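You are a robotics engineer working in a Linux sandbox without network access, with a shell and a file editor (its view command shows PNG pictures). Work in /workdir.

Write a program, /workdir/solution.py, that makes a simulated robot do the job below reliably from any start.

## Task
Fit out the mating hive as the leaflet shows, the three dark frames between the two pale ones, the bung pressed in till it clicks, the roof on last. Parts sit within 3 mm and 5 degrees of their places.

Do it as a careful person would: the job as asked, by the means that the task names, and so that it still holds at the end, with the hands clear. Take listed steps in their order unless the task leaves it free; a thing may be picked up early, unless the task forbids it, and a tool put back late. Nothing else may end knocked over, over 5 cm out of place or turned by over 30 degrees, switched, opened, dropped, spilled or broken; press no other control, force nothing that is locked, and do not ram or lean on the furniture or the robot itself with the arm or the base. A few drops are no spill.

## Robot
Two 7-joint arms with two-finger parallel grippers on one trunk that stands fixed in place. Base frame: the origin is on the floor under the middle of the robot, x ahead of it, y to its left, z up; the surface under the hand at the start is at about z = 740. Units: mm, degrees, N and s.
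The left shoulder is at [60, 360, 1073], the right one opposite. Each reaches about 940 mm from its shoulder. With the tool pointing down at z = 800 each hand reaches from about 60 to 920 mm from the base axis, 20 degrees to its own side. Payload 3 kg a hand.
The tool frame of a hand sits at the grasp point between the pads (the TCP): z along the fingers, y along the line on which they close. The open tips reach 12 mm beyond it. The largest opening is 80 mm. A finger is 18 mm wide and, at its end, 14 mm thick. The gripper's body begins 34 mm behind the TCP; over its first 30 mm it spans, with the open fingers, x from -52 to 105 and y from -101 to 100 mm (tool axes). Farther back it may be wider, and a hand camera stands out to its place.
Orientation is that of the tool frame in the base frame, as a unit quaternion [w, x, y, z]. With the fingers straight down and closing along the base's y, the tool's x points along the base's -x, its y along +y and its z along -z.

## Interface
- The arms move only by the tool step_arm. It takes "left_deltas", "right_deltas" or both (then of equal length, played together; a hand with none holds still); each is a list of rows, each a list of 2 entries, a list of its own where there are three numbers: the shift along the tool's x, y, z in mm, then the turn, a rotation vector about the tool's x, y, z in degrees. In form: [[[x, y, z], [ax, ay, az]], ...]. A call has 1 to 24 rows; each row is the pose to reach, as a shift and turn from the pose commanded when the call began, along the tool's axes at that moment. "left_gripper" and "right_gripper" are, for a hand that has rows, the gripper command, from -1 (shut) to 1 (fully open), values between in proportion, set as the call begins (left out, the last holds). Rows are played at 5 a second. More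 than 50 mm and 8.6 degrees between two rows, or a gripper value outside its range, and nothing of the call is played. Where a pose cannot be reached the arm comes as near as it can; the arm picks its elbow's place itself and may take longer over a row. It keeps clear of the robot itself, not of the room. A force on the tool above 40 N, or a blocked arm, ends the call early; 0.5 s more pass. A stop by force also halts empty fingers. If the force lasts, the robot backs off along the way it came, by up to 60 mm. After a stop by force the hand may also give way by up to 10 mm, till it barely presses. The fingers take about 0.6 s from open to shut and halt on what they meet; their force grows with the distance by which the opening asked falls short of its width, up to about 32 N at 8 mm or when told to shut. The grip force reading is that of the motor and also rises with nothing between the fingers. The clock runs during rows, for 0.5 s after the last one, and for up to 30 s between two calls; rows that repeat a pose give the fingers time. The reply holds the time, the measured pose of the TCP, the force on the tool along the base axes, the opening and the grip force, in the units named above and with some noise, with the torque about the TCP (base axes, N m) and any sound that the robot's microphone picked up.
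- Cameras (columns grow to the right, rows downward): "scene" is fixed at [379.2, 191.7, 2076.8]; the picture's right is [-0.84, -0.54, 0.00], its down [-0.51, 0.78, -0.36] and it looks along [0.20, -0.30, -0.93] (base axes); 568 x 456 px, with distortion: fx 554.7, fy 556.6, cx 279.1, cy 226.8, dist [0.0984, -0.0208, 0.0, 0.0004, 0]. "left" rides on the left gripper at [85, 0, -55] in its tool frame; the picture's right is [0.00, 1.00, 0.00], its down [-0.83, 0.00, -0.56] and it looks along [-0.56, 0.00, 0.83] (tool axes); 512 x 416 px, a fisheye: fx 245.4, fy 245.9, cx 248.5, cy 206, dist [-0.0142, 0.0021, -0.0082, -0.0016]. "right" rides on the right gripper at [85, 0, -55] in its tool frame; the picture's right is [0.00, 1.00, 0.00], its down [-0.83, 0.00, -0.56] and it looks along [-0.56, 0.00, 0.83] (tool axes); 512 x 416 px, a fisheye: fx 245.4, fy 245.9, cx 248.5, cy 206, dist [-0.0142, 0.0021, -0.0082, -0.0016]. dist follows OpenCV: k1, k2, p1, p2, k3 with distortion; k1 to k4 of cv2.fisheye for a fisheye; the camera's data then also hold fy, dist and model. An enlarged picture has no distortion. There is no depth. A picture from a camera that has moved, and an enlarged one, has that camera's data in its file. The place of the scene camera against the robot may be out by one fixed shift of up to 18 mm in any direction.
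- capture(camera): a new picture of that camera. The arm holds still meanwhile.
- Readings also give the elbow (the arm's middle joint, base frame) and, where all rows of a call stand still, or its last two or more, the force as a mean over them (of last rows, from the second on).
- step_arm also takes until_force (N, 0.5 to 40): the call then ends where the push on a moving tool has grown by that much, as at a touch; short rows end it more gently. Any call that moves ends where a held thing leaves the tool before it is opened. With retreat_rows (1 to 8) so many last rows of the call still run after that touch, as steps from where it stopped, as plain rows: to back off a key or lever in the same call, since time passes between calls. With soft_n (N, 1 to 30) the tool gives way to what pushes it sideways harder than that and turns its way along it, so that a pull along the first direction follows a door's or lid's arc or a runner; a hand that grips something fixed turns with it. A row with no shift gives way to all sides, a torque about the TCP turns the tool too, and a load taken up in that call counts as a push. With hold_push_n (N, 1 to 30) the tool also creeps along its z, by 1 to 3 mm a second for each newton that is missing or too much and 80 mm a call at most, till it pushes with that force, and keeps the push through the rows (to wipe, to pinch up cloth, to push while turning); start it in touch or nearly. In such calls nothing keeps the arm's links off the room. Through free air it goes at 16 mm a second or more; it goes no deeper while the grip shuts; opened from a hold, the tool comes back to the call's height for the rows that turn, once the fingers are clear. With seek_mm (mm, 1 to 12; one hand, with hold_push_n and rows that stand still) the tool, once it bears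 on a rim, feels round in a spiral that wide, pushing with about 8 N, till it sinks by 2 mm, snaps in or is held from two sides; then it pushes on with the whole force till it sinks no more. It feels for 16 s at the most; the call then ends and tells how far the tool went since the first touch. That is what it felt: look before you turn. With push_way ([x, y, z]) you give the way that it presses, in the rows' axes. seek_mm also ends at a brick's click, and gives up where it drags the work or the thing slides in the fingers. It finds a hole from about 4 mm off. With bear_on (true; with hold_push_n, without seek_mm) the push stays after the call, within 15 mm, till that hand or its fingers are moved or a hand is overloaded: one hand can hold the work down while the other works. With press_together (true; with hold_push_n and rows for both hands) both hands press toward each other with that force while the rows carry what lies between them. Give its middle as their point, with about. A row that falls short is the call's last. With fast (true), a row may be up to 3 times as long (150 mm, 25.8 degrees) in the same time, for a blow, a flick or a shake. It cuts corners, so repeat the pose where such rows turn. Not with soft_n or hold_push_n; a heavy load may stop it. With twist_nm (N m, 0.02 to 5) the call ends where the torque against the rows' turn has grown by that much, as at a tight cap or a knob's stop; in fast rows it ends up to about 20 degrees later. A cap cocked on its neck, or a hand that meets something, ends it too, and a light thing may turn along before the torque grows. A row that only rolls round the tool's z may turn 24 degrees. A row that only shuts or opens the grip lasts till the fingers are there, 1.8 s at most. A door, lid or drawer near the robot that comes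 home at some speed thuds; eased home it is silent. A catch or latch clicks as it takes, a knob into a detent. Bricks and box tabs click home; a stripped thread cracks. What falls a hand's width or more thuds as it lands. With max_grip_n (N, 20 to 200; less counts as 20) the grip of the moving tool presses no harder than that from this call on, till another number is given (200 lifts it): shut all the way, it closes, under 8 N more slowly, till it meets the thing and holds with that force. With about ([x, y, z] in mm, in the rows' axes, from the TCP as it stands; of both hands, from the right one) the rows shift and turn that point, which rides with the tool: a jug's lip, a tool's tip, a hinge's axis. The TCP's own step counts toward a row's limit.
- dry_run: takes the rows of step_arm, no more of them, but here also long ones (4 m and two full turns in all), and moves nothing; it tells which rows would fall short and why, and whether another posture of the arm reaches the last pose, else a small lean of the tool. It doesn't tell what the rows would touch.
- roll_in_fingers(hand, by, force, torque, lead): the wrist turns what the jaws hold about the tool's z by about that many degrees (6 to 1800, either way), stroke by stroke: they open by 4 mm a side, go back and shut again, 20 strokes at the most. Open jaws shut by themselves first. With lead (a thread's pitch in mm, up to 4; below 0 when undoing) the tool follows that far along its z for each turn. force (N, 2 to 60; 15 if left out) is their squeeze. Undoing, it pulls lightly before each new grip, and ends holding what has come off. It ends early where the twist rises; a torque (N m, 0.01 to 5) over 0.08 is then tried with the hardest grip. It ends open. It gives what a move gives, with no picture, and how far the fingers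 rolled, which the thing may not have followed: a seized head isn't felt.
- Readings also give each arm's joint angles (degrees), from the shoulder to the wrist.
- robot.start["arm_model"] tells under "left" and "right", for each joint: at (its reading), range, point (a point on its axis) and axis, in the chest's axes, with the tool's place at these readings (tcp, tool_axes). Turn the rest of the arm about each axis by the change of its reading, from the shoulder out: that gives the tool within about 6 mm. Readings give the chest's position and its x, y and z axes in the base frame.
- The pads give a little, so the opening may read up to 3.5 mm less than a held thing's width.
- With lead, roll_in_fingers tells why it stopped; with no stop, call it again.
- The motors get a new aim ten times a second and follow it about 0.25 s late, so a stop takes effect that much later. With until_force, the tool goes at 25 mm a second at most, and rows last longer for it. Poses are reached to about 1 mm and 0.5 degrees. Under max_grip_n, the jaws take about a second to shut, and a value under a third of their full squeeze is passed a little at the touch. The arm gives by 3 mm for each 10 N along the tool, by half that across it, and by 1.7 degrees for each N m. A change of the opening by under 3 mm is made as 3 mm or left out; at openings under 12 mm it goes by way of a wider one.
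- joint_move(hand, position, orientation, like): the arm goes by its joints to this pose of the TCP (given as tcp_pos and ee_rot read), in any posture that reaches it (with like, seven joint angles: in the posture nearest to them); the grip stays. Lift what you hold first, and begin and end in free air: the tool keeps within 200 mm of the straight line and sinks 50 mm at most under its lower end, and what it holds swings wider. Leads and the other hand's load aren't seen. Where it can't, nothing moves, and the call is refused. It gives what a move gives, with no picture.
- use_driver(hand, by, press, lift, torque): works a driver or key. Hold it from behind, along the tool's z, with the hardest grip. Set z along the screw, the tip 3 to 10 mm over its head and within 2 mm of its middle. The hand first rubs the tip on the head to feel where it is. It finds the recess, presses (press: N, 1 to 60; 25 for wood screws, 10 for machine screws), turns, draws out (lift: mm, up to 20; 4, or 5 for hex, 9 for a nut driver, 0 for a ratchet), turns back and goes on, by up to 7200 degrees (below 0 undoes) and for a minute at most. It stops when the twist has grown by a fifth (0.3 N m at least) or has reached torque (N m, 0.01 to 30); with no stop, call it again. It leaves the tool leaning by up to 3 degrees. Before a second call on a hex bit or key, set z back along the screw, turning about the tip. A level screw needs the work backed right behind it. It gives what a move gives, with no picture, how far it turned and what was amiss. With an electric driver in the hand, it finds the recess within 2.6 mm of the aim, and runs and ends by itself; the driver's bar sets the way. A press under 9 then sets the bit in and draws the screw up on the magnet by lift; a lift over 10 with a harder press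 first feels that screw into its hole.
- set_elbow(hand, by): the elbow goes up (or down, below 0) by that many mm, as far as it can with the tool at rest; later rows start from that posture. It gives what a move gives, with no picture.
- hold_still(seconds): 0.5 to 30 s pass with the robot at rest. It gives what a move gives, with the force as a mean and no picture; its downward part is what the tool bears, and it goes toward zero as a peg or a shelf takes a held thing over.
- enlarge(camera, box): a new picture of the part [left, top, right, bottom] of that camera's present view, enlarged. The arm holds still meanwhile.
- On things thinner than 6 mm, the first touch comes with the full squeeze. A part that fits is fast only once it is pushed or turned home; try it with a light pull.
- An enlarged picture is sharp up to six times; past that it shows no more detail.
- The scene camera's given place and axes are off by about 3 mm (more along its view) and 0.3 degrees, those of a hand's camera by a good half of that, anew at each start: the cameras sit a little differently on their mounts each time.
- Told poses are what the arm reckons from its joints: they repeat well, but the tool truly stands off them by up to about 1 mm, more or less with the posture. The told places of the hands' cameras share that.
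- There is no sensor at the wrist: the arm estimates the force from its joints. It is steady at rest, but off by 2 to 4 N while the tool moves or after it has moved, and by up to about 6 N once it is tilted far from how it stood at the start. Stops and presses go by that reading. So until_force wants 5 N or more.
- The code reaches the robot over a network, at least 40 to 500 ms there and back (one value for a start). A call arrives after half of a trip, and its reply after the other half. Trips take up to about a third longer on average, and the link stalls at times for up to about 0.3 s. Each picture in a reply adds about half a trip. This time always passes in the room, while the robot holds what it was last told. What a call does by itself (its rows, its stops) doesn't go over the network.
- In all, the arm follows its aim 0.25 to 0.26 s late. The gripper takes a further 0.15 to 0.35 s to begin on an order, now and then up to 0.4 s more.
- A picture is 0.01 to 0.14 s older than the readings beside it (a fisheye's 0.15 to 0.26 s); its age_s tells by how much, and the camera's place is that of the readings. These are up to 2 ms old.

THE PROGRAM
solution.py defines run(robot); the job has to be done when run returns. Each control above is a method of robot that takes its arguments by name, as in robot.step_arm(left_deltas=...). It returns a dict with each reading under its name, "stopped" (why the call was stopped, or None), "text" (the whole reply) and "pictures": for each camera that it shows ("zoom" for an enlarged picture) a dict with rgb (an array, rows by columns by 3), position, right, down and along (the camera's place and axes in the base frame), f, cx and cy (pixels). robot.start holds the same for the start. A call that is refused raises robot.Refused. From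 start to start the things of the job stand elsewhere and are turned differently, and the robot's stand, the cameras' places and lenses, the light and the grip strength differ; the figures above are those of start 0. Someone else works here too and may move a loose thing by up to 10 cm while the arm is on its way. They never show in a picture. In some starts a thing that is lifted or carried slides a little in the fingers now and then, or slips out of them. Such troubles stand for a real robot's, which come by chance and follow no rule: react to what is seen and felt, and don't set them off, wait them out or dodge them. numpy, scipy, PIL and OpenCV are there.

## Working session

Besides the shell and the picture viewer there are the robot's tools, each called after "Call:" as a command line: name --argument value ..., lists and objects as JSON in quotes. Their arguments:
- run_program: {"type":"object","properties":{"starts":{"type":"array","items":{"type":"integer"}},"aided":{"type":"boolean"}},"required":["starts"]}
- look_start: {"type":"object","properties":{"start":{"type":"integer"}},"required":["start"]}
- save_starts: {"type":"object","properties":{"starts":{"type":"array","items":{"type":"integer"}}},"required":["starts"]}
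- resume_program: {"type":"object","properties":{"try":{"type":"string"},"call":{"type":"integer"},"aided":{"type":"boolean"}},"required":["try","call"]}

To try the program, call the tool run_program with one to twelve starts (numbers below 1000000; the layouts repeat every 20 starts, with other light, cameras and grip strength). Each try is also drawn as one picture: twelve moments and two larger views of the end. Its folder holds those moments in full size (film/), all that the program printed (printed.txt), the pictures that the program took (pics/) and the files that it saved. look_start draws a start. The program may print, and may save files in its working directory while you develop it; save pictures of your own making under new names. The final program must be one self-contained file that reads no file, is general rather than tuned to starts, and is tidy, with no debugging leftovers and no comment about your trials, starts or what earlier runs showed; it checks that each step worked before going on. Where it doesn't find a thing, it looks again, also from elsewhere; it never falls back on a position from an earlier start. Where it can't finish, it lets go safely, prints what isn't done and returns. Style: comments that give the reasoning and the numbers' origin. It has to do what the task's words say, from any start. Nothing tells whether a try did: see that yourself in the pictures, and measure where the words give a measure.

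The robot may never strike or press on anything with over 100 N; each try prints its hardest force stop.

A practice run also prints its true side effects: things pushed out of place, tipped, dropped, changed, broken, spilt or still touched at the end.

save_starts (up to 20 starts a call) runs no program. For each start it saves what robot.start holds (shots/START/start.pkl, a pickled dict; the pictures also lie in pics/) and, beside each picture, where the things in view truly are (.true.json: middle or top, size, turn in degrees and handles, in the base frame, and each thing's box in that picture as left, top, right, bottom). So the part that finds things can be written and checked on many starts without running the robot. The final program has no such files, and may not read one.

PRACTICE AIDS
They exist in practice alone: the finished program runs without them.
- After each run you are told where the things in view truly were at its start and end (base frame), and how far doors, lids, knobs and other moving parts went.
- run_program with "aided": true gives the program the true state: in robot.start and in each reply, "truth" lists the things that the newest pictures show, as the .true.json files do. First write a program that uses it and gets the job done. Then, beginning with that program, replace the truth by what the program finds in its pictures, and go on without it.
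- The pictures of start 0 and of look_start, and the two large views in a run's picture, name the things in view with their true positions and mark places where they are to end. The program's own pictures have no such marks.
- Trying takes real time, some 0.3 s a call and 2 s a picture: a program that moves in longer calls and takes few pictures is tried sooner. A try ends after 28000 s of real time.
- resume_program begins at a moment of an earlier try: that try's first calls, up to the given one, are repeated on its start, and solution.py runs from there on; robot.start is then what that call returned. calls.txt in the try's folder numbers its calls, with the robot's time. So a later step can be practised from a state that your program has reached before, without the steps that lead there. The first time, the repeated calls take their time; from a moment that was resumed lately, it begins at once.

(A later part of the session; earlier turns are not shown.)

```bash
cd /workdir; cat src/a_geometry.py src/b_shapes.py
```

```text
import collections
import contextlib
import copy
import functools
import itertools

import cv2
import numpy as np
from scipy.ndimage import gaussian_filter
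from scipy.spatial.transform import Rotation

TABLE = 740.0  # height of the bench, as the robot's description gives it


class Trouble(Exception):
    """A step did not go as planned; the caller tidies up and tries again."""


# ---------------------------------------------------------------- geometry
# A pose is a 4 x 4 matrix. A box is the matrix that maps the cube [-1, 1]^3 onto it.

def motion(six):
    """Pose(s) from a shift (mm) and a rotation vector (degrees)."""
    six = np.asarray(six, float)
    out = np.zeros(six.shape[:-1] + (4, 4))
    out[..., :3, :3] = Rotation.from_rotvec(six[..., 3:], degrees=True).as_matrix()
    out[..., :3, 3], out[..., 3, 3] = six[..., :3], 1
    return out


def six_of(pose):
    return np.r_[pose[:3, 3], Rotation.from_matrix(pose[:3, :3]).as_rotvec(degrees=True)]


def at(x=0.0, y=0.0, z=0.0, yaw=0.0):
    return motion([x, y, z, 0, 0, yaw])


def roll(angle):
    return motion([0, 0, 0, angle, 0, 0])


def pitch(angle):
    return motion([0, 0, 0, 0, angle, 0])


def tilt(pose):
    """Degrees by which a pose's z axis is off the upright."""
    return np.degrees(np.arccos(np.clip(pose[2, 2], -1, 1)))


def heading(pose):
    return np.degrees(np.arctan2(-pose[0, 1], pose[1, 1]))


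def inv(pose):
    return np.linalg.inv(pose)


def apply(pose, points):
    return points @ np.swapaxes(pose[..., :3, :3], -1, -2) + pose[..., None, :3, 3]


def around(pivot, six):
    """The motion(s) `six`, made about the pivot's origin and axes."""
    return pivot @ motion(six) @ inv(pivot)


def apart(a, b):
    """Distance (mm) and angle (degrees) between two poses."""
    six = six_of(inv(a) @ b)
    return np.linalg.norm(six[:3]), np.linalg.norm(six[3:])


def box(xs, ys, zs):
    """A box from its spans along the axes; a single number h stands for -h to h."""
    spans = np.array([s if np.ndim(s) else (-s, s) for s in (xs, ys, zs)], float)
    return at(*spans.mean(1)) @ np.diag(np.r_[np.ptp(spans, axis=1) / 2, 1])


def grown(boxes, by):
    out = np.array(boxes).reshape(-1, 4, 4)
    out[:, :3, :3] *= 1 + by / np.linalg.norm(out[:, :3, :3], axis=1, keepdims=True)
    return out


def gap(some, others, far=10.0):
    """Least clearance between two sets of boxes (separating axes), up to `far`; below 0 they overlap."""
    between = some[:, None, :3, 3] - others[None, :, :3, 3]
    extent = np.abs(some[:, None, :3, :3]).sum(3) + np.abs(others[None, :, :3, :3]).sum(3)
    i, j = np.nonzero((np.abs(between) - extent).max(2) < far)
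    a, b = some[i, :3, :3].swapaxes(1, 2), others[j, :3, :3].swapaxes(1, 2)
    axes = np.concatenate([a, b, np.cross(a[:, :, None], b[:, None]).reshape(-1, 9, 3)], 1)
    lengths = np.linalg.norm(axes, axis=2)
    axes = (axes / np.maximum(lengths, 1e-6)[..., None]).swapaxes(1, 2)
    room = np.abs(between[i, j, None] @ axes).sum(1) - np.abs(a @ axes).sum(1) - np.abs(b @ axes).sum(1)
    return np.where(lengths > 1e-6, room, -np.inf).max(1).min(initial=far)


def first_hit(starts, ways, boxes):
    """How many times its way each ray goes till it is in one of the boxes; inf if it never is."""
    to_cube = inv(boxes)
    start, way = apply(to_cube, starts), ways @ to_cube[:, :3, :3].swapaxes(1, 2)
    way[np.abs(way) < 1e-9] = 1e-9
    a, b = (-1 - start) / way, (1 - start) / way
    enter, leave = np.maximum(np.minimum(a, b).max(2), 0), np.maximum(a, b).min(2)
    return np.where(leave > enter, enter, np.inf).min(0, initial=np.inf)


CORNERS = np.array(list(itertools.product((-1.0, 1.0), repeat=3)))


def loop(points):
    return [(points[i - 1], points[i]) for i in range(len(points))]


def rectangle(hx, hy, z):
    return loop([(-hx, -hy, z), (hx, -hy, z), (hx, hy, z), (-hx, hy, z)])


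def circle(radius, z):
    return loop([(radius * np.cos(a), radius * np.sin(a), z) for a in np.arange(48) * np.pi / 24])


def box_edges(*boxes):
    pairs = [(i, j) for i in range(8) for j in range(i) if np.abs(CORNERS[i] - CORNERS[j]).sum() == 2]
    return [(c[i], c[j]) for c in apply(np.array(boxes), CORNERS) for i, j in pairs]


def lattice(spans, counts):
    axes = [np.linspace(-s, s, n) if n > 1 else [0.0] for s, n in zip(spans, counts)]
    return np.stack(np.meshgrid(*axes, indexing='ij'), -1).reshape(-1, len(axes))


def patches(boxes, size):
    """The boxes' faces cut into patches: their middles, and their normals times their areas."""
    points, areas = [], []
    for one, axis, side in itertools.product(boxes, np.eye(3), (-1, 1)):
        sides = 2 * np.linalg.norm(one[:3, :3], axis=0)
        counts = np.where(axis, 1, np.ceil(sides / size)).astype(int)
        points.append(apply(one, lattice(1 - 1 / counts, counts) + side * axis))
        areas += [2 * side * one[:3, :3] @ axis * sides.prod() / (sides @ axis) ** 2 / counts.prod()] * counts.prod()
    return np.concatenate(points), np.array(areas)


def along(edges, spacing):
    """Evenly spread points on the edges, the step from each to the next, and its edge's number."""
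    points, steps, numbers = [], [], []
    for k, (a, b) in enumerate(np.array(edges, float)):
        n = max(1, round(np.linalg.norm(b - a) / spacing))
        points.append(a + (np.arange(n)[:, None] + 0.5) / n * (b - a))
        steps.append(np.tile((b - a) / n, (n, 1)))
        numbers += [k] * n
    return np.concatenate(points), np.concatenate(steps), np.array(numbers)


# ---------------------------------------------------------------- the kit
# Sizes were measured in enlarged pictures from several sides. Each origin is the middle of
# the thing's underside, with z up as it stands in the finished hive.

class Shape:
    """edges: what a picture shows of it. boxes: its bulk. tint: log(R/G), log(B/G) and log
    brightness against the picture's median, then their spreads. face: lines on a surface of
    that tint; border: lines just beside that surface. turns: yaws under which it is the same.
    holds: where to take it as it stands; spares: where else, once it has fallen. rests: rolls
    at which it can be put down on the bench. mouth: its height over its seat when it meets the
    narrow place that it has to enter. plain: whether it is of one colour all over."""

    def __init__(self, name, edges, boxes, tint=None, face=(), border=(), turns=(0, 180), holds=(), spares=(),
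                 rests=(0,), mouth=0.0, plain=True, screens=None, hull=None):
        self.name, self.boxes, self.tint, self.plain = name, np.array(boxes), tint, plain
        self.turns, self.holds, self.spares, self.rests, self.mouth = turns, holds, spares, rests, mouth
        self.screens = grown(screens or boxes, 0.3)
        self.sampled = along(edges, 0.5)
        self.corners = apply(self.boxes, CORNERS).reshape(-1, 3)
        self.radius = np.linalg.norm(self.corners[:, :2], axis=1).max()
        self.height = self.corners[:, 2].max()
        self.skin = patches(hull or boxes, self.radius / 5)
        self.middle = at(z=(self.skin[0][:, 2].min() + self.height) / 2)
        if tint:
            self.face, self.border = (along(lines, self.radius / 16)[0] for lines in (face, border))

    def contour(self, eye):
        return self.sampled

    def loaded(self, boxes):
        """The same shape, partly hidden by what has been put into it."""
        other = copy.copy(self)
        other.boxes = np.concatenate([self.boxes, *boxes])
        return other


class Knob(Shape):
    """The bung's head is a drum with rounded edges, so its outline depends on the view."""
    drum, fillet, half, stem = 15.9, 1.1, 7.5, 11.3

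    def contour(self, eye):
        ways, middle = np.array(circle(1, 0))[:, 0, :2], self.middle[2, 3]
        slope = np.arctan2(self.drum - ways @ eye[:2], abs(eye[2] - middle))  # of the surface's normal
        radius = self.drum + self.fillet * (np.cos(slope) - 1)
        z = middle + np.sign(eye[2] - middle) * ((self.half - self.fillet) * np.sign(slope) + self.fillet * np.sin(slope))
        stem = circle(self.stem, 0) if eye[2] < 0 else []
        points, steps, numbers = along(loop(np.c_[ways * radius[:, None], z]) + stem, 0.25)
        return points, steps, numbers // 4


class Hold:
    """A rib to pinch. pose: the middle of its top, with x along the rib and z out of it. Then its
    thickness, the openings with which to come over it and to leave it, and how deep the fingertips
    go. slides, leans and rolls are the choices of Grip; swing is the depth of the roll's axis."""

    def __init__(self, pose, width, opening, release, depth, slides=(0,), leans=range(-45, 46, 5), rolls=(0,),
                 swing=0.0, cost=0.0):
        self.pose, self.width, self.opening, self.release = pose, width, opening, release
        self.depth, self.swing, self.cost = depth, swing, cost
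        self.choices = list(itertools.product((0, 180), leans, slides, np.arange(depth, min(depth - 1, 7), -3), rolls))


def both(*numbers):
    return [0] + [sign * n for n in numbers for sign in (-1, 1)]


def leaning_hold(pose, width):
    """A plate that leans is taken with the tool more upright than itself; the jaws then right it."""
    return Hold(pose, width, width + 10, width + 6, 16, both(25, 50), both(15, 30, 45), both(10, 20, 30, 40), 50, cost=10)


ANY_LEAN = both(15, 30, 37, 45, 52, 60)
FLOOR, LEDGE, RIM, ROOF_SEAT = 20.0, 143.0, 150.0, 138.0  # heights in the hive body
NOTCHES, SLOT = [-99.0 + 34.0 * k for k in range(5)], 60.5  # along its x; +x is the feeder's end
FRAME_TOP = at(z=110, yaw=90)
# Beside an end notch there are only 11 and 13 mm for a 14 mm finger. There a frame is held by
# its top 6 mm and let go with its lugs in the notch and the fingertips just over the ledge.
FINGERTIP_HOLD, FINGERTIP_GAP = Hold(FRAME_TOP, 16, 21, 21, 6, cost=25), 8.0


def hive_shape():
    cx, cy = 118.15, 56.15  # half sizes of the cavity
    landing = box((-89.5, 9.5), (-98, -74), (5, 15))  # the walls stand on 5 mm feet
    edges = rectangle(136, 74, RIM) + rectangle(127.2, 68.2, RIM) + rectangle(cx, cy, FLOOR)
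    edges += rectangle(136, 74, 5) + [(a, b) for a, b in box_edges(landing) if a[2] == b[2] == 15]
    boxes = [box(136, 74, (0, FLOOR)), landing]
    cuts = [(x - 8.85, x + 8.85, 67.15) for x in NOTCHES] + [(SLOT - 3.25, SLOT + 3.25, 61.15)]
    teeth = np.reshape([-cx] + [x for cut in cuts for x in cut[:2]] + [cx], (-1, 2))
    for s in (-1, 1):
        edges += [((s * cx, -cy, LEDGE), (s * cx, cy, LEDGE))]
        edges += [((x, s * 74, 5), (x, s * 74, RIM)) for x in (-136, 136)]
        edges += [((a, s * cy, LEDGE), (b, s * cy, LEDGE)) for a, b in teeth]
        edges += [((x, s * cy, LEDGE), (x, s * cut[2], LEDGE)) for cut in cuts for x in cut[:2]]
        edges += [((x, s * cy, LEDGE), (x, s * cy, FLOOR)) for x in cuts[-1][:2]]
        boxes += [box(136, (s * 68.2, s * 74), (0, RIM)), box((s * cx, s * 136), 74, (0, LEDGE)),
                  box((s * 127.2, s * 136), 74, (0, RIM))]
    # What lies in the notches shows, so the notched walls hide nothing above 138.
    walls, low_walls = ([box(136, (s * cy, s * 74), (0, top)) for s in (-1, 1)] for top in (LEDGE, 138))
    return Shape('hive body', edges, boxes + walls, (-0.33, 0.07, 0.35, 0.15, 0.08, 0.25), rectangle(131.5, 71, RIM),
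                 rectangle(143, 81, RIM) + rectangle(108, 46, RIM), turns=(0,), plain=False, screens=boxes + low_walls)


def frame_shape(name, tint):
    boxes = [box(7.85, 65.7, (100.2, 109.8)), box(7.85, 52, (0, 100))]
    face = [((x, -63, 110), (x, 63, 110)) for x in (-4, 4)]
    border = rectangle(14, 72, 110) + [((-6, y, 110), (6, y, 110)) for y in (-70, -73, 70, 73)]
    # The body's long edges lie in the holder or in shade, so they are left out.
    edges = box_edges(boxes[0]) + [(a, b) for a, b in box_edges(boxes[1]) if a[1] == b[1]]
    holds = [Hold(FRAME_TOP, 16, 26, 20, 16, both(20)), Hold(FRAME_TOP, 16, 20, 20, 13, cost=8)]
    spares = [FINGERTIP_HOLD, leaning_hold(FRAME_TOP, 16), leaning_hold(roll(180) @ at(yaw=90), 16)]
    spares += [Hold(at(0, s * 65.7, 105) @ roll(-90 * s), 9.6, 22, 20, 12, both(8), ANY_LEAN, cost=20) for s in (-1, 1)]
    # On end it stands on a lug and on a corner of its body.
    return Shape(name, edges, boxes, tint, face, border, holds=holds, spares=spares, rests=(0, 82.2), mouth=12)


def excluder_shape():
    boxes, top = [box(2.5, 60, (0, 121))], at(z=121, yaw=90)
    return Shape('queen excluder', box_edges(*boxes), boxes, (0.7, -0.17, 0.05, 0.15, 0.08, 0.25),
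                 [((0, -58, 121), (0, 58, 121))], rectangle(8, 66, 121),
                 holds=[Hold(top, 5, 18, 13, 17, both(20))], spares=[leaning_hold(top, 5)], rests=(), mouth=LEDGE - FLOOR)


def feeder_shape():
    x, y, top = 23.7, 52.7, 117.6  # 48 x 106 x 118, less the rounding of its edges
    edges = box_edges(box(x, y, (0.3, top))) + rectangle(21.5, 50.6, top)
    edges += [((-21.5, side, top), (21.5, side, top)) for side in (-2.8, 2.8)]
    boxes = [box(x, y, (0.3, top - 30)), box(x, 2.5, (0.3, top))]
    for s in (-1, 1):
        boxes += [box((s * 21.5, s * x), y, (0.3, top)), box(x, (s * 50.6, s * y), (0.3, top))]
    face = rectangle(22.7, 51.7, top) + [((-20, 0, top), (20, 0, top))]
    holds = [Hold(at(z=top), 5, 24, 16, 17), Hold(at(z=top, yaw=90), 48, 66, 62, 22, both(20), cost=10)]
    spares = [Hold(at(z=top), 5, 24, 16, 17, both(7, 14), ANY_LEAN, both(10, 20), 10, cost=15)]
    spares += [Hold(at(z=top / 2) @ roll(angle) @ at(z=half, yaw=90), 48, 68, 62, 25, both(35), ANY_LEAN, both(15), 20, cost=10)
               for angle, half in ((0, top / 2), (90, y), (180, top / 2), (270, y))]
    return Shape('feeder', edges, boxes, (-0.35, -0.5, 0.25, 0.18, 0.15, 0.35), face, rectangle(30, 59, top),
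                 holds=holds, spares=spares, rests=(0, 90), mouth=LEDGE - FLOOR, hull=[box(x, y, (0, top))])


def board_shape():
    boxes = [box(126, 67, (0, 7))] + [box((x - 5.6, x + 5.6), 44.8, (7, 22.8)) for x in (-50, 50)]
    return Shape('crown board', box_edges(*boxes) + circle(12.4, 7), boxes,
                 (0.18, -0.36, 0.45, 0.06, 0.07, 0.22), rectangle(120, 61, 7), rectangle(134, 75, 7),
                 holds=[Hold(at(x, 0, 23, 90), 11.5, 30, 22, 13) for x in (-50, 50)], mouth=RIM - LEDGE)


def bung_shape():
    boxes = [at(yaw=a) @ box(11, 11, (6, 21)) for a in (0, 30, 60)] + [box(7.8, 7.8, (0, 6))]
    holds, under = ([Hold(side @ at(yaw=a), 31, 48, 40, 12, leans=leans) for a in range(0, 180, 30)]
                    for side, leans in ((at(z=21), range(-45, 46, 5)), (at(z=6) @ roll(180), ANY_LEAN)))
    # Let go at 20 degrees it rocks upright, and at 105 onto its side.
    return Knob('bung', circle(16, 21), boxes, (0.5, -0.55, 0.4, 0.12, 0.2, 0.3), circle(10, 21), circle(24, 21),
                turns=range(0, 360, 30), holds=holds, spares=under, rests=(0, 20, 90, 105, 180), mouth=6,
                hull=[box(14, 14, (6, 21))])


def roof_shape():
    boxes = [box(146.3, 84.3, (0.2, 34.2)), box(146.9, 85.1, (34.2, 40.4)), box(39.5, 8.8, (42, 65.2))]
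    edges = [(a, b) for a, b in box_edges(boxes[0]) if min(a[2], b[2]) < 1] + box_edges(*boxes[1:])
    return Shape('roof', edges, boxes, (0.0, 0.0, 0.5, 0.08, 0.08, 0.25), rectangle(140, 78, 40),
                 rectangle(154, 92, 40), mouth=RIM - ROOF_SEAT, plain=False,
                 holds=[Hold(at(z=66), 18, 38, 28, 20, both(15), rolls=both(5, 10), swing=8)])


def leaflet_shape():
    """A card that leans back by 30 degrees; it is only an obstacle."""
    card = at(0, -96, 0) @ motion([0, 0, 0, -30, 0, 0]) @ at(z=152) @ motion([0, 0, 0, 90, 0, 0])
    lines = [apply(card, np.array(rectangle(210 + m, 152 + m, 0))) for m in (0, -8, 10)]
    return Shape('leaflet', lines[0], [card @ box(210, 152, (-2, 0))], (0.07, -0.08, 0.55, 0.07, 0.07, 0.3),
                 lines[1], lines[2], turns=(0,), plain=False)


def finger_shape():
    """The outlines of the two dark pads at the full opening, in the tool's frame."""
    edges = []
    for s in (-1, 1):
        edges += [((9, s * 49.5, 8.4), (9, s * 49.5, -4.6)), ((8, s * 48, -5.6), (-7, s * 48, -5.6))]
    return Shape('fingers', edges, [box(20, 100, (-100, -40))], plain=False)


HIVE, EXCLUDER, FEEDER, BOARD = hive_shape(), excluder_shape(), feeder_shape(), board_shape()
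PALE = frame_shape('pale frame', (0.18, -0.36, 0.6, 0.07, 0.09, 0.25))
DARK = frame_shape('dark frame', (0.36, -0.34, -0.03, 0.07, 0.09, 0.3))
BUNG, ROOF, LEAFLET, FINGERS = bung_shape(), roof_shape(), leaflet_shape(), finger_shape()
RACK = Shape('frame holder', rectangle(129, 70, 24), [box(129, 70, (0, 24))])
RACKED, RACK_FLOOR = (EXCLUDER, PALE, DARK), 10.0  # what comes in the holder, and how high it stands there


def hand_boxes(opening):
    """The hand's bulk in the tool's frame: camera (2), rear block, wrist, body (2), fingers (6)."""
    boxes = [box((28, 115), 15, (-83, -56)), box((78, 115), 15, (-83, -50)), box((-52, -28), 25, (-83, -46)),
             box(48, 48, (-200, -100)), box(31, 101, (-100, -42)), box(21, 101, (-100, -34))]
    for s in (-1, 1):
        for z0, z1, thick in ((-6, 12, 14.3), (-14, -6, 20), (-34, -14, 27)):
            boxes.append(box(9, (s * opening / 2, s * (opening / 2 + thick)), (z0, z1)))
    return np.array(boxes)
```

```bash
cd /workdir; cat src/c_vision.py src/d_hand.py
```

```text
# ---------------------------------------------------------------- seeing

GAMMA = 2.2  # of ordinary sRGB pictures
BENCH_HUE = (0.19, -0.25)  # log(R/G) and log(B/G) of the bench under the light for which the tints are given


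def pick_up(image, uv):
    """Interpolated values of an image at a 2-d array of places; zero outside it."""
    return cv2.remap(image, np.asarray(uv, np.float32), None, cv2.INTER_LINEAR)


class View:
    """An enlarged (pinhole) picture, in which shapes are found by tint and fitted by their edges."""

    def __init__(self, picture, camera, cast, hands):
        self.eye, self.axes, self.hands = camera[:3, 3], camera[:3, :3].T, hands
        self.f, self.centre = picture['f'], np.array([picture['cx'], picture['cy']])
        self.light = cv2.GaussianBlur(picture['rgb'].astype(np.float32) ** GAMMA, (0, 0), 0.7)
        self.image = self.light ** (1 / GAMMA)
        self.size = np.array(self.image.shape[1::-1])
        # Edge direction as a doubled angle, so that clutter of all directions cancels. It
        # grows only slowly with the contrast: faint edges count too, but strong ones win.
        gx, gy = (cv2.Sobel(self.image, -1, a, 1 - a, scale=1 / 8) for a in (1, 0))
        xx, yy, xy = (gx * gx).sum(2), (gy * gy).sum(2), (gx * gy).sum(2)
        self.grain = np.dstack([xx - yy, 2 * xy]) / (xx + yy + 40)[..., None] ** 0.8
        log = np.log(self.image + 5)
        green = log[..., 1]
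        self.colour = np.dstack([log[..., 0] - green - cast[0], log[..., 2] - green - cast[1], green - np.median(green)])

    def balance(self):
        """Takes out the camera's colour cast, which shows on the bare strip of bench next to the robot."""
        uv = self.project(lattice((125, 650, 0), (26, 131, 1)) + (375, -50, TABLE))
        cast = np.median(pick_up(self.colour, uv[None, self.inside(uv, 1)])[0, :, :2], axis=0) - BENCH_HUE
        self.colour[..., :2] -= cast
        return cast

    def project(self, points):
        local = (points - self.eye) @ self.axes.T
        return self.f * local[..., :2] / np.maximum(local[..., 2:], 1.0) + self.centre

    def inside(self, uv, margin):
        return ((uv > margin) & (uv < self.size - 1 - margin)).all(-1)

    def outline(self, shape, pose, blockers, count):
        """Up to `count` visible points of the shape's edges, evenly spread in the picture:
        their places on the shape, their normals in the picture, their spacing and the visible
        length of the edge that each is on (pixels)."""
        local, steps, edge = shape.contour(apply(inv(pose), self.eye[None])[0])
        points = apply(pose, local)
        uv = self.project(points)
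        step = self.project(apply(pose, local + steps)) - uv
        length = np.linalg.norm(step, axis=1) * self.inside(uv, 5)
        spacing = max(2.5, length.sum() / count)
        i = np.flatnonzero(np.diff(np.cumsum(length) // spacing, prepend=0))
        if len(i):
            screens = np.concatenate([pose @ grown(shape.boxes, -0.02), blockers])
            i = i[first_hit(points[i], self.eye - points[i], screens) > 1]
        lengths = spacing * np.bincount(edge[i])[edge[i]]
        return local[i], step[i, ::-1] * [1, -1] / length[i, None], spacing, lengths

    def search(self, shape, pose, pivot, spans, blockers):
        """The pose on a grid of motions (+-spans about the pivot) that best lies on edges."""
        points, normals, _, lengths = self.outline(shape, pose, blockers, 400)
        if len(points) < 12:
            return pose
        # A thin part's short ends must have about as much say as its long sides.
        direction = np.c_[normals[:, 0] ** 2 - normals[:, 1] ** 2, 2 * normals.prod(1)] / (lengths + 20)[:, None]
        here = apply(pose, points)
        moved = self.project(apply(around(pivot, np.eye(6)), here)) - self.project(here)
        # How many pixels the edges move across themselves over each span decides its steps.
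        pixels = np.asarray(spans) * np.percentile(np.abs((moved * normals).sum(2)), 97, axis=1)
        stride = 1.5
        while np.prod(2 * np.ceil(pixels / stride) + 1) > 4000:
            stride *= 1.15
        counts = 2 * np.ceil(pixels / stride).astype(int) + 1
        poses = around(pivot, lattice(spans, counts)) @ pose
        grain = cv2.GaussianBlur(self.grain * self.beside(shape)[..., None], (0, 0), stride / 2.5)
        best = poses[np.einsum('pnk,nk->p', pick_up(grain, self.project(apply(poses, points))), direction).argmax()]
        if stride > 2.5:
            return self.search(shape, best, pivot, 3 * np.asarray(spans) / counts, blockers)
        return best

    def edges_near(self, shape, uv, normals, reach):
        """For each point, the offset (in normals) of a near, strong edge; nan if there is none."""
        s = np.arange(-reach - 1, reach + 1.1, 0.5)
        line = uv[:, None] + normals[:, None] * s[:, None]
        tangent = normals[:, None, ::-1] * [1, -1]
        # The lens blurs light, not grey levels; in those a bright thing would look too large.
        profile = sum(pick_up(self.light, line + k * tangent) for k in (-1.5, 0, 1.5)) / 3
        profile /= GAMMA * (profile.mean(1, keepdims=True) + 100) ** (1 - 1 / GAMMA)
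        slope = np.linalg.norm(profile[:, 2:] - profile[:, :-2], axis=2)
        a, b, c = slope[:, :-2], slope[:, 1:-1], slope[:, 2:]
        offset = s[2:-2] + 0.25 * (a - c) / np.minimum(a - 2 * b + c, -1e-6)
        merit = (((b >= a) & (b > c) & (b > 4)) * np.sqrt(b) * np.exp(-(s[2:-2] / reach) ** 2)
                 * pick_up(self.beside(shape), line[:, 2:-2]))
        rows, best = np.arange(len(uv)), merit.argmax(1)
        return np.where(merit[rows, best] > 0, offset[rows, best], np.nan)

    def misfit(self, shape, pose, pivot, blockers, reach):
        """For each point of the outline: the offset of the edge found near it, how motions about
        the pivot change that, the point's normal, its spacing and how far it is to be trusted."""
        points, normals, spacing, lengths = self.outline(shape, pose, blockers, 900)
        here = apply(pose, points)
        uv = self.project(here)
        # The unit of doubt: a pixel of blur, and 0.35 mm for the shape's rounded edges.
        unit = np.minimum(np.hypot(1, 0.35 * self.f / np.linalg.norm(here - self.eye, axis=1)), 2)[:, None]
        offset = self.edges_near(shape, uv, normals * unit, reach) if len(uv) else lengths
        moved = self.project(apply(around(pivot, 0.01 * np.eye(6)), here)) - uv
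        trust = spacing / (2 + 0.04 * lengths)  # however long an edge is, it may be 0.2 units off
        return offset, 100 * (moved * normals / unit).sum(2).T, normals, np.full(len(uv), spacing), trust

    @functools.lru_cache(maxsize=8)
    def tinted(self, shape, slack=(1, 1, 1)):
        """How much each pixel has of the shape's tint, from 0 to 1."""
        misfit = (((self.colour - shape.tint[:3]) / shape.tint[3:] / slack) ** 2).sum(2)
        return np.exp(-0.5 * misfit).astype(np.float32)

    def beside(self, shape):
        """Where a shape's edges can be: one of a single colour has that hue on one side of each."""
        if not shape.plain:
            return np.ones(self.image.shape[:2], np.float32)
        return cv2.dilate(np.clip(2 * self.tinted(shape, (2.5, 2.5, np.inf)) - 0.3, 0, 1), np.ones((5, 5)))

    def tint_score(self, shape, poses):
        """The tint on the shape's face less that beside it, for each of a stack of poses."""
        face, border = (pick_up(self.tinted(shape), self.project(apply(poses, p))).mean(1)
                        for p in (shape.face, shape.border))
        return face - 0.6 * border

    def candidates(self, shape, floor, count):
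        """Where the shape's tint suggests that it stands upright, at the given height."""
        cell = 3.0
        xs, ys = np.arange(150, 1150, cell), np.arange(-900, 700, cell)  # the bench
        level = np.full((len(ys), len(xs)), floor + shape.face[:, 2].mean())
        flat = pick_up(self.tinted(shape), self.project(np.dstack([*np.meshgrid(xs, ys), level])))
        best, best_yaw = np.full(flat.shape, -1.0, np.float32), np.zeros(flat.shape)
        n = int(np.linalg.norm(shape.border[:, :2], axis=1).max() / cell) + 2
        for yaw in np.arange(0, 360 / max(len(shape.turns), 2), max(3, 240 / shape.radius)):
            kernel = np.zeros((2 * n + 1, 2 * n + 1), np.float32)
            for points, weight in ((shape.face, 1.0), (shape.border, -0.6)):
                i = np.rint(apply(at(yaw=yaw), points)[:, :2] / cell).astype(int) + n
                np.add.at(kernel, (i[:, 1], i[:, 0]), weight / len(points))
            score = cv2.filter2D(flat, -1, kernel, borderType=cv2.BORDER_CONSTANT)
            best_yaw[score > best] = yaw
            best = np.maximum(best, score)
        peaks = np.argwhere((best == cv2.dilate(best, np.ones((9, 9)))) & (best > max(0.08, 0.4 * best.max())))
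        peaks = sorted(map(tuple, peaks), key=lambda p: -best[p])[:count]
        return [at(xs[column], ys[row], floor, best_yaw[row, column]) for row, column in peaks]

    def find(self, shape, floor, blockers, count):
        """Sightings of the shape anywhere on the bench, as (merit, pose)."""
        sightings = []
        span = 2 + shape.radius / 25  # how far off the tint alone may put it
        for pose in self.candidates(shape, floor, count):
            for turn in (0,) if 180 in shape.turns else (0, 180):
                guess = pose @ at(yaw=turn)
                pivot = at(*apply(guess, shape.corners).mean(0))
                spans = (span, span, 0, 0, 0, 0 if isinstance(shape, Knob) else 3)
                fitted, support, evidence = refine([(self, blockers)], shape, self.search(shape, guess, pivot, spans, blockers),
                                                   guess, pivot, (8, 8, 1, 0.3, 0.3, 8))
                tint = self.tint_score(shape, fitted[None])[0]
                if support > 0.35 and tint > 0.12 and evidence > 0:
                    sightings.append((tint * support * np.sqrt(evidence), fitted))
        return sightings


def refine(sights, shape, pose, expected, pivot, sigmas):
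    """Robust least squares on the edges in one or more (view, blockers), drawn to the expected
    pose by `sigmas` (about the pivot). Returns the pose, the share of edges found for the
    direction that has the fewest, and the length of edge found less that missed (pixels)."""
    weights = np.asarray(sigmas, float) ** -2
    for reach in (4, 3, 2, 2, 2):
        misfits = [view.misfit(shape, pose, pivot, blockers, reach) for view, blockers in sights]
        offset, slopes, normals, spacing, trust = map(np.concatenate, zip(*misfits))
        if len(offset) < 12:
            return pose, 0.0, 0.0
        seen, error = ~np.isnan(offset), np.nan_to_num(offset)
        off = six_of(inv(pivot) @ pose @ inv(expected) @ pivot)
        step = np.zeros(6)
        for _ in range(3):
            w = seen * trust / (1 + ((error - slopes @ step) / (0.25 * reach)) ** 2)
            step = np.linalg.solve(slopes.T * w @ slopes + np.diag(weights), slopes.T * w @ error - weights * off)
        pose = around(pivot, step) @ pose
    good = seen & (np.abs(error - slopes @ step) < 1.1)
    across = (normals @ [[1, 0.7, 0, -0.7], [0, 0.7, 1, 0.7]]) ** 4
    return pose, ((good @ across + 0.5) / (across.sum(0) + 2)).min(), spacing @ np.where(good, 1, -0.7)


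def stain(hue, shape):
    """From 0 to 1: whether a hue differs from the bench's in the way that the shape's does.
    Shade makes a hue deeper or paler but hardly changes that way, so it holds on every face."""
    own = complex(*np.subtract(shape.tint[:2], BENCH_HUE))
    ratio = (hue[..., 0] - BENCH_HUE[0] + 1j * (hue[..., 1] - BENCH_HUE[1])) / own
    return np.clip(4 * ratio.real - 1.5, 0, 1) * np.clip(4 - 6 * np.abs(np.angle(ratio)), 0, 1)


class Silhouette:
    """Where a view shows a shape's hue that the things known to be like it don't account for."""

    def __init__(self, view, shape, blockers, alike):
        self.view, size = view, tuple(view.size)
        uv = np.dstack(np.meshgrid(*(np.arange(1.5, n, 4) for n in size)))
        rays = np.dstack([(uv - view.centre) / view.f, np.ones(uv.shape[:2])]) @ view.axes
        depth, like = (first_hit(view.eye[None], rays.reshape(-1, 3), boxes).reshape(uv.shape[:2]).clip(0, 1e4)
                       for boxes in (blockers, grown(alike, 3)))
        self.depth, like = (cv2.resize(m.astype(np.float32), size, interpolation=cv2.INTER_NEAREST) for m in (depth, like))
        vote = 2 * stain(view.colour, shape) - 1
        self.vote = cv2.GaussianBlur(np.where(like < 1e4, np.minimum(vote, 0), vote).astype(np.float32), (0, 0), 1)

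    def votes(self, points):
        """For a 2-d array of points: +1 where the shape shows, -1 where it can't be, 0 if hidden."""
        uv = self.view.project(points)
        depth = (points - self.view.eye) @ self.view.axes[2]
        return pick_up(self.vote, uv) * (depth < pick_up(self.depth, uv) + 6)

    def cover(self, shape, poses):
        """The sum of the votes over the outline that the shape has at each pose (pixels)."""
        points, areas = shape.skin
        ways = apply(inv(poses), self.view.eye[None]) - points
        facing = np.maximum((ways * areas).sum(2), 0) / np.linalg.norm(ways, axis=2) ** 3
        return self.view.f ** 2 * (self.votes(apply(poses, points)) * facing).sum(1)


def blob(silhouettes, shape, near, taboo):
    """The middle of the biggest lump of space that has the shape's hue in all the pictures."""
    grid = (lattice((402, 402, 100), (135, 135, 21)) + (*near[:2], TABLE + 106)).reshape(-1, 21, 3)
    votes = np.array([s.votes(grid) for s in silhouettes])
    filled = (votes.min(0) > -0.3) & (votes.sum(0) > 1.3)
    filled[filled] = first_hit(grid[filled], 0 * grid[filled], taboo) > 0
    mass = gaussian_filter(filled.reshape(135, 135, 21).astype(float), shape.radius / np.array([15, 15, 25]), mode='constant')
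    return grid.reshape(-1, 3)[mass.argmax()] if filled.sum() > 3 else None


def tumble(silhouettes, shape, middle, count=5):
    """The best poses, at any tilt, to fill the silhouettes: random ones climb in ever smaller
    steps, and the worst drop out."""
    random, to_foot = np.random.default_rng(0), inv(shape.middle)

    def merit(poses):
        poses[:, 2, 3] += np.maximum(TABLE - apply(poses @ to_foot, shape.corners)[..., 2].min(1), 0)
        return sum(s.cover(shape, poses @ to_foot) for s in silhouettes)

    poses = at(*middle) @ motion(np.c_[np.zeros((600, 3)), Rotation.random(600, random).as_rotvec(degrees=True)])
    merits = merit(poses)
    for size in np.geomspace(14, 1, 90):
        steps = random.normal(0, size, (len(poses), 6)) * (random.random((len(poses), 6)) < 0.4)
        tried = poses @ motion(steps * np.repeat([shape.radius / 70, 1], 3))
        tried_merits = merit(tried)
        poses[tried_merits > merits], merits = tried[tried_merits > merits], np.maximum(merits, tried_merits)
        keep = np.argsort(-merits)[:max(40, int(0.95 * len(poses)))]
        poses, merits = poses[keep], merits[keep]
    best = []
    for pose in poses:
        if all(np.abs(pose[:3, :3].T @ other[:3, :3]).max(0).min() < 0.985 or apart(pose, other)[0] > 8 for other in best):
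            best.append(pose)
    return [pose @ to_foot for pose in best[:count]]


# ---------------------------------------------------------------- a hand

GUARD = 8.0  # N: over the 2 to 4 N by which the force reads wrong while the tool moves
UP = np.array([0.0, 0.0, 1.0])


class Hand:
    """pose: the tool as measured. aim: the tool as last commanded, which rows refer to."""

    def __init__(self, robot, side):
        start = robot.start
        self.robot, self.side, self.sign = robot, side, 1 if side == 'left' else -1
        self.other, self.held, self.grip, self.clicks = None, None, None, 0
        self.read(start)
        self.aim = self.pose
        self.shoulder = np.array(start['chest position']) + start['arm_model'][side]['point'][1]
        self.lens = start['pictures'][side]
        camera = at(*self.lens['position'])
        camera[:3, :3] = np.transpose([self.lens[k] for k in ('right', 'down', 'along')])
        self.mount, self.cast = inv(self.pose) @ camera, np.zeros(2, np.float32)

    def call(self, control, **arguments):
        try:
            return getattr(self.robot, control)(**arguments)
        except self.robot.Refused as refusal:
            raise Trouble(f'{control} was refused: {refusal}') from refusal

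    def read(self, reply):
        w, x, y, z = reply[self.side + '_ee_rot']
        self.pose = at(*reply[self.side + '_tcp_pos'])
        self.pose[:3, :3] = Rotation.from_quat([x, y, z, w]).as_matrix()
        self.width = reply[self.side + '_grip_width']
        self.clicks += 'snap' in reply['text'] or 'click' in reply['text']

    # ------------------------------------------------------------ reach

    def bearing(self, pose):
        x, y = pose[:2, 3] - self.shoulder[:2]
        return np.degrees(np.arctan2(y, x))

    def twist(self, pose):
        """About how far the last joint stands from the middle of its range (+-164 degrees)."""
        return (heading(pose) - self.bearing(pose) + 45 * self.sign + 180) % 360 - 180

    def wrist(self, pose):
        """By the arm's model the wrist lies 207 mm behind the tool and 88 mm to the shoulder's side."""
        behind = pose[:3, 3] - 207 * pose[:3, 2]
        way = self.shoulder - behind
        way -= way @ pose[:3, 2] * pose[:3, 2]
        return behind + 88 * way / np.linalg.norm(way)

    def span(self, pose):
        return np.linalg.norm(self.wrist(pose) - self.shoulder)

    def slack(self, pose):
        """Millimetres of reach to spare; the span can be 212 to 719 mm, and a margin is kept."""
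        span = self.span(pose)
        return min(705 - span, span - 260, 3 * (159 - abs(self.twist(pose))))

    def nearer(self, pose, by):
        """The pose drawn level toward the shoulder, though no nearer to it than 450 mm."""
        way = self.shoulder[:2] - pose[:2, 3]
        distance = np.linalg.norm(way)
        return at(*(way / distance * np.clip(min(by, distance - 450), 0, None))) @ pose

    def reachable(self, pose):
        return self.nearer(pose, self.span(pose) - 708)

    def between(self, a, b, step):
        """Rows from a to b that turn the way that keeps the last joint in its range."""
        ha, hb = (self.twist(p) + self.bearing(p) - 45 * self.sign for p in (a, b))
        tilt_a, tilt_b = (inv(at(*p[:3, 3], h)) @ p for p, h in ((a, ha), (b, hb)))
        tip, shift = six_of(inv(tilt_a) @ tilt_b), b[:3, 3] - a[:3, 3]
        turn = abs(hb - ha) + np.linalg.norm(tip)
        n = int(max(np.linalg.norm(shift) / step, turn / min(8, step / 3))) + 1
        return [at(*(a[:3, 3] + t * shift), ha + t * (hb - ha)) @ tilt_a @ motion(t * tip)
                for t in np.arange(1, n + 1) / n]

    def route(self, goals, step):
        return [self.reachable(p) for a, b in zip([self.aim, *goals], goals) for p in self.between(a, b, step)]

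    def rows(self, poses):
        return {self.side + '_deltas': [six_of(inv(self.aim) @ p).reshape(2, 3).tolist() for p in poses]}

    def can_go(self, *goals):
        """Asks the robot; slack() knows nothing of the joints that limit a far leaning tool."""
        legs = [self.between(a, b, 35) for a, b in zip([self.aim, *goals], goals)]
        poses = [self.reachable(leg[i]) for leg in legs for i in np.linspace(0, len(leg) - 1, 24 // len(legs)).astype(int)]
        return 'fall short' not in self.call('dry_run', **self.rows(poses))['text']

    # ------------------------------------------------------------ moving

    def play(self, poses, opening=None, **options):
        """Runs the rows; True if something stopped them."""
        if opening is not None:
            options[self.side + '_gripper'] = opening / 40 - 1
        for i in range(0, len(poses), 20):  # 20 rows turn by less than half a circle
            reply = self.call('step_arm', **self.rows(poses[i:i + 20]), **options)
            self.read(reply)
            self.aim = self.pose if reply['stopped'] else poses[i:i + 20][-1]
            if self.held and self.width < 0.4 * self.grip.hold.width:
                raise Trouble(f'the {self.let_go().shape.name} slipped out of the fingers')
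            if reply['stopped']:
                return True
        return False

    def move(self, *goals, step=35.0, opening=None, **options):
        """Goes through the goals and rests there; anything in the way is a Trouble."""
        poses = self.route(goals, step)
        if self.play(poses + poses[-1:], opening, **options):
            raise Trouble(f'the {self.side} hand met something')
        if np.any(np.greater(apart(self.pose, self.aim), (10, 4))):
            raise Trouble(f'the {self.side} hand fell short')

    def push(self, shift, step, force=GUARD):
        """A straight move that ends at a touch; True if it did."""
        return self.play(self.between(self.aim, at(*shift) @ self.aim, step), until_force=force)

    def ease(self, point, goal, offsets):
        """Brings a frame that rides with the tool toward the goal, by way of the given offsets.
        Friction leaves the tool some tenths of a millimetre off its aim, so each step makes up for
        the mean of what the earlier ones lacked. The wrist sticks within 0.3 degrees and jumps if
        it is urged, so small angles are left as they are."""
        before = offsets[0]
        for count, offset in enumerate(offsets, 1):
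            error = six_of(inv(self.pose @ point) @ at(*before) @ goal)
            error *= np.r_[1 / count, 1 / count, 1, (np.abs(error[3:]) > (0.5, 0.5, 0.2)) / count]
            self.move(at(*(offset - before)) @ self.aim @ around(point, error), step=4, until_force=GUARD)
            before = offset

    def open(self, opening):
        self.play([self.aim], opening)

    def let_go(self):
        part, self.held = self.held, None
        part.attach(None)
        return part

    def withdraw(self):
        """Back along the fingers, slowly while they are still beside what they held."""
        self.move(self.aim @ at(z=-20), step=7)
        self.move(self.aim @ at(z=-50))

    # ------------------------------------------------------------ its camera

    def look(self, points=None, window=(-1.05, -1.0, 1.05, 0.8)):
        """A picture of as much of the points as lies in the window (tangents of the angles off
        the camera's axis); the default is all that the lens takes in beside the hand's body."""
        low, high = np.reshape(window, (2, 2))
        if points is not None:
            local = apply(inv(self.pose @ self.mount), points)
            xy = local[:, :2] / np.maximum(local[:, 2:], 1.0)
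            low, high = np.clip([xy.min(0) - 0.07, xy.max(0) + 0.07], low, high)
        # The enlargement is the square round the box, so a flat box names its middle row.
        half = max(0.25, (high - low).max() / 2)
        ends = (low + high) / 2 + [[-half, 0], [half, 0]]
        r = np.linalg.norm(ends, axis=1, keepdims=True)
        (left, a), (right, b) = [self.lens['cx'], self.lens['cy']] + self.lens['f'] * ends * np.arctan(r) / r
        area = [int(left), int((a + b) / 2) - 2, int(right), int((a + b) / 2) + 2]
        picture = self.call('enlarge', camera=self.side, box=area)['pictures']['zoom']
        fingers = grown(hand_boxes(self.width + 3 * bool(self.held))[4:], 0.5)  # the pads give when they hold
        hands = np.concatenate([self.pose @ fingers, self.other.pose @ hand_boxes(self.other.width)])
        return View(picture, self.pose @ self.mount, self.cast, hands)

    def calibrate(self):
        """Two pictures of the bench, far and near, which also serve to learn the camera. It sits a
        few millimetres off its told place; the open fingers show how."""
        far = self.look(window=(-0.72, -0.4, 0.72, 0.8))
        clear = self.pose @ FINGERS.boxes
        found = far.search(FINGERS, self.pose, self.pose, (5, 5, 5, 0, 0, 0), clear)
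        found, support, _ = refine([(far, clear)], FINGERS, found, self.pose, self.pose, (5, 5, 5, 0.01, 0.01, 0.01))
        if support > 0.5:
            self.mount = at(*(inv(found) @ self.pose)[:3, 3]) @ self.mount
        near = self.look(window=(-0.85, -1.0, 0.85, 0.45))
        cast = near.balance()
        self.cast = self.cast + cast
        far.colour[..., :2] -= cast
        return far, near
```

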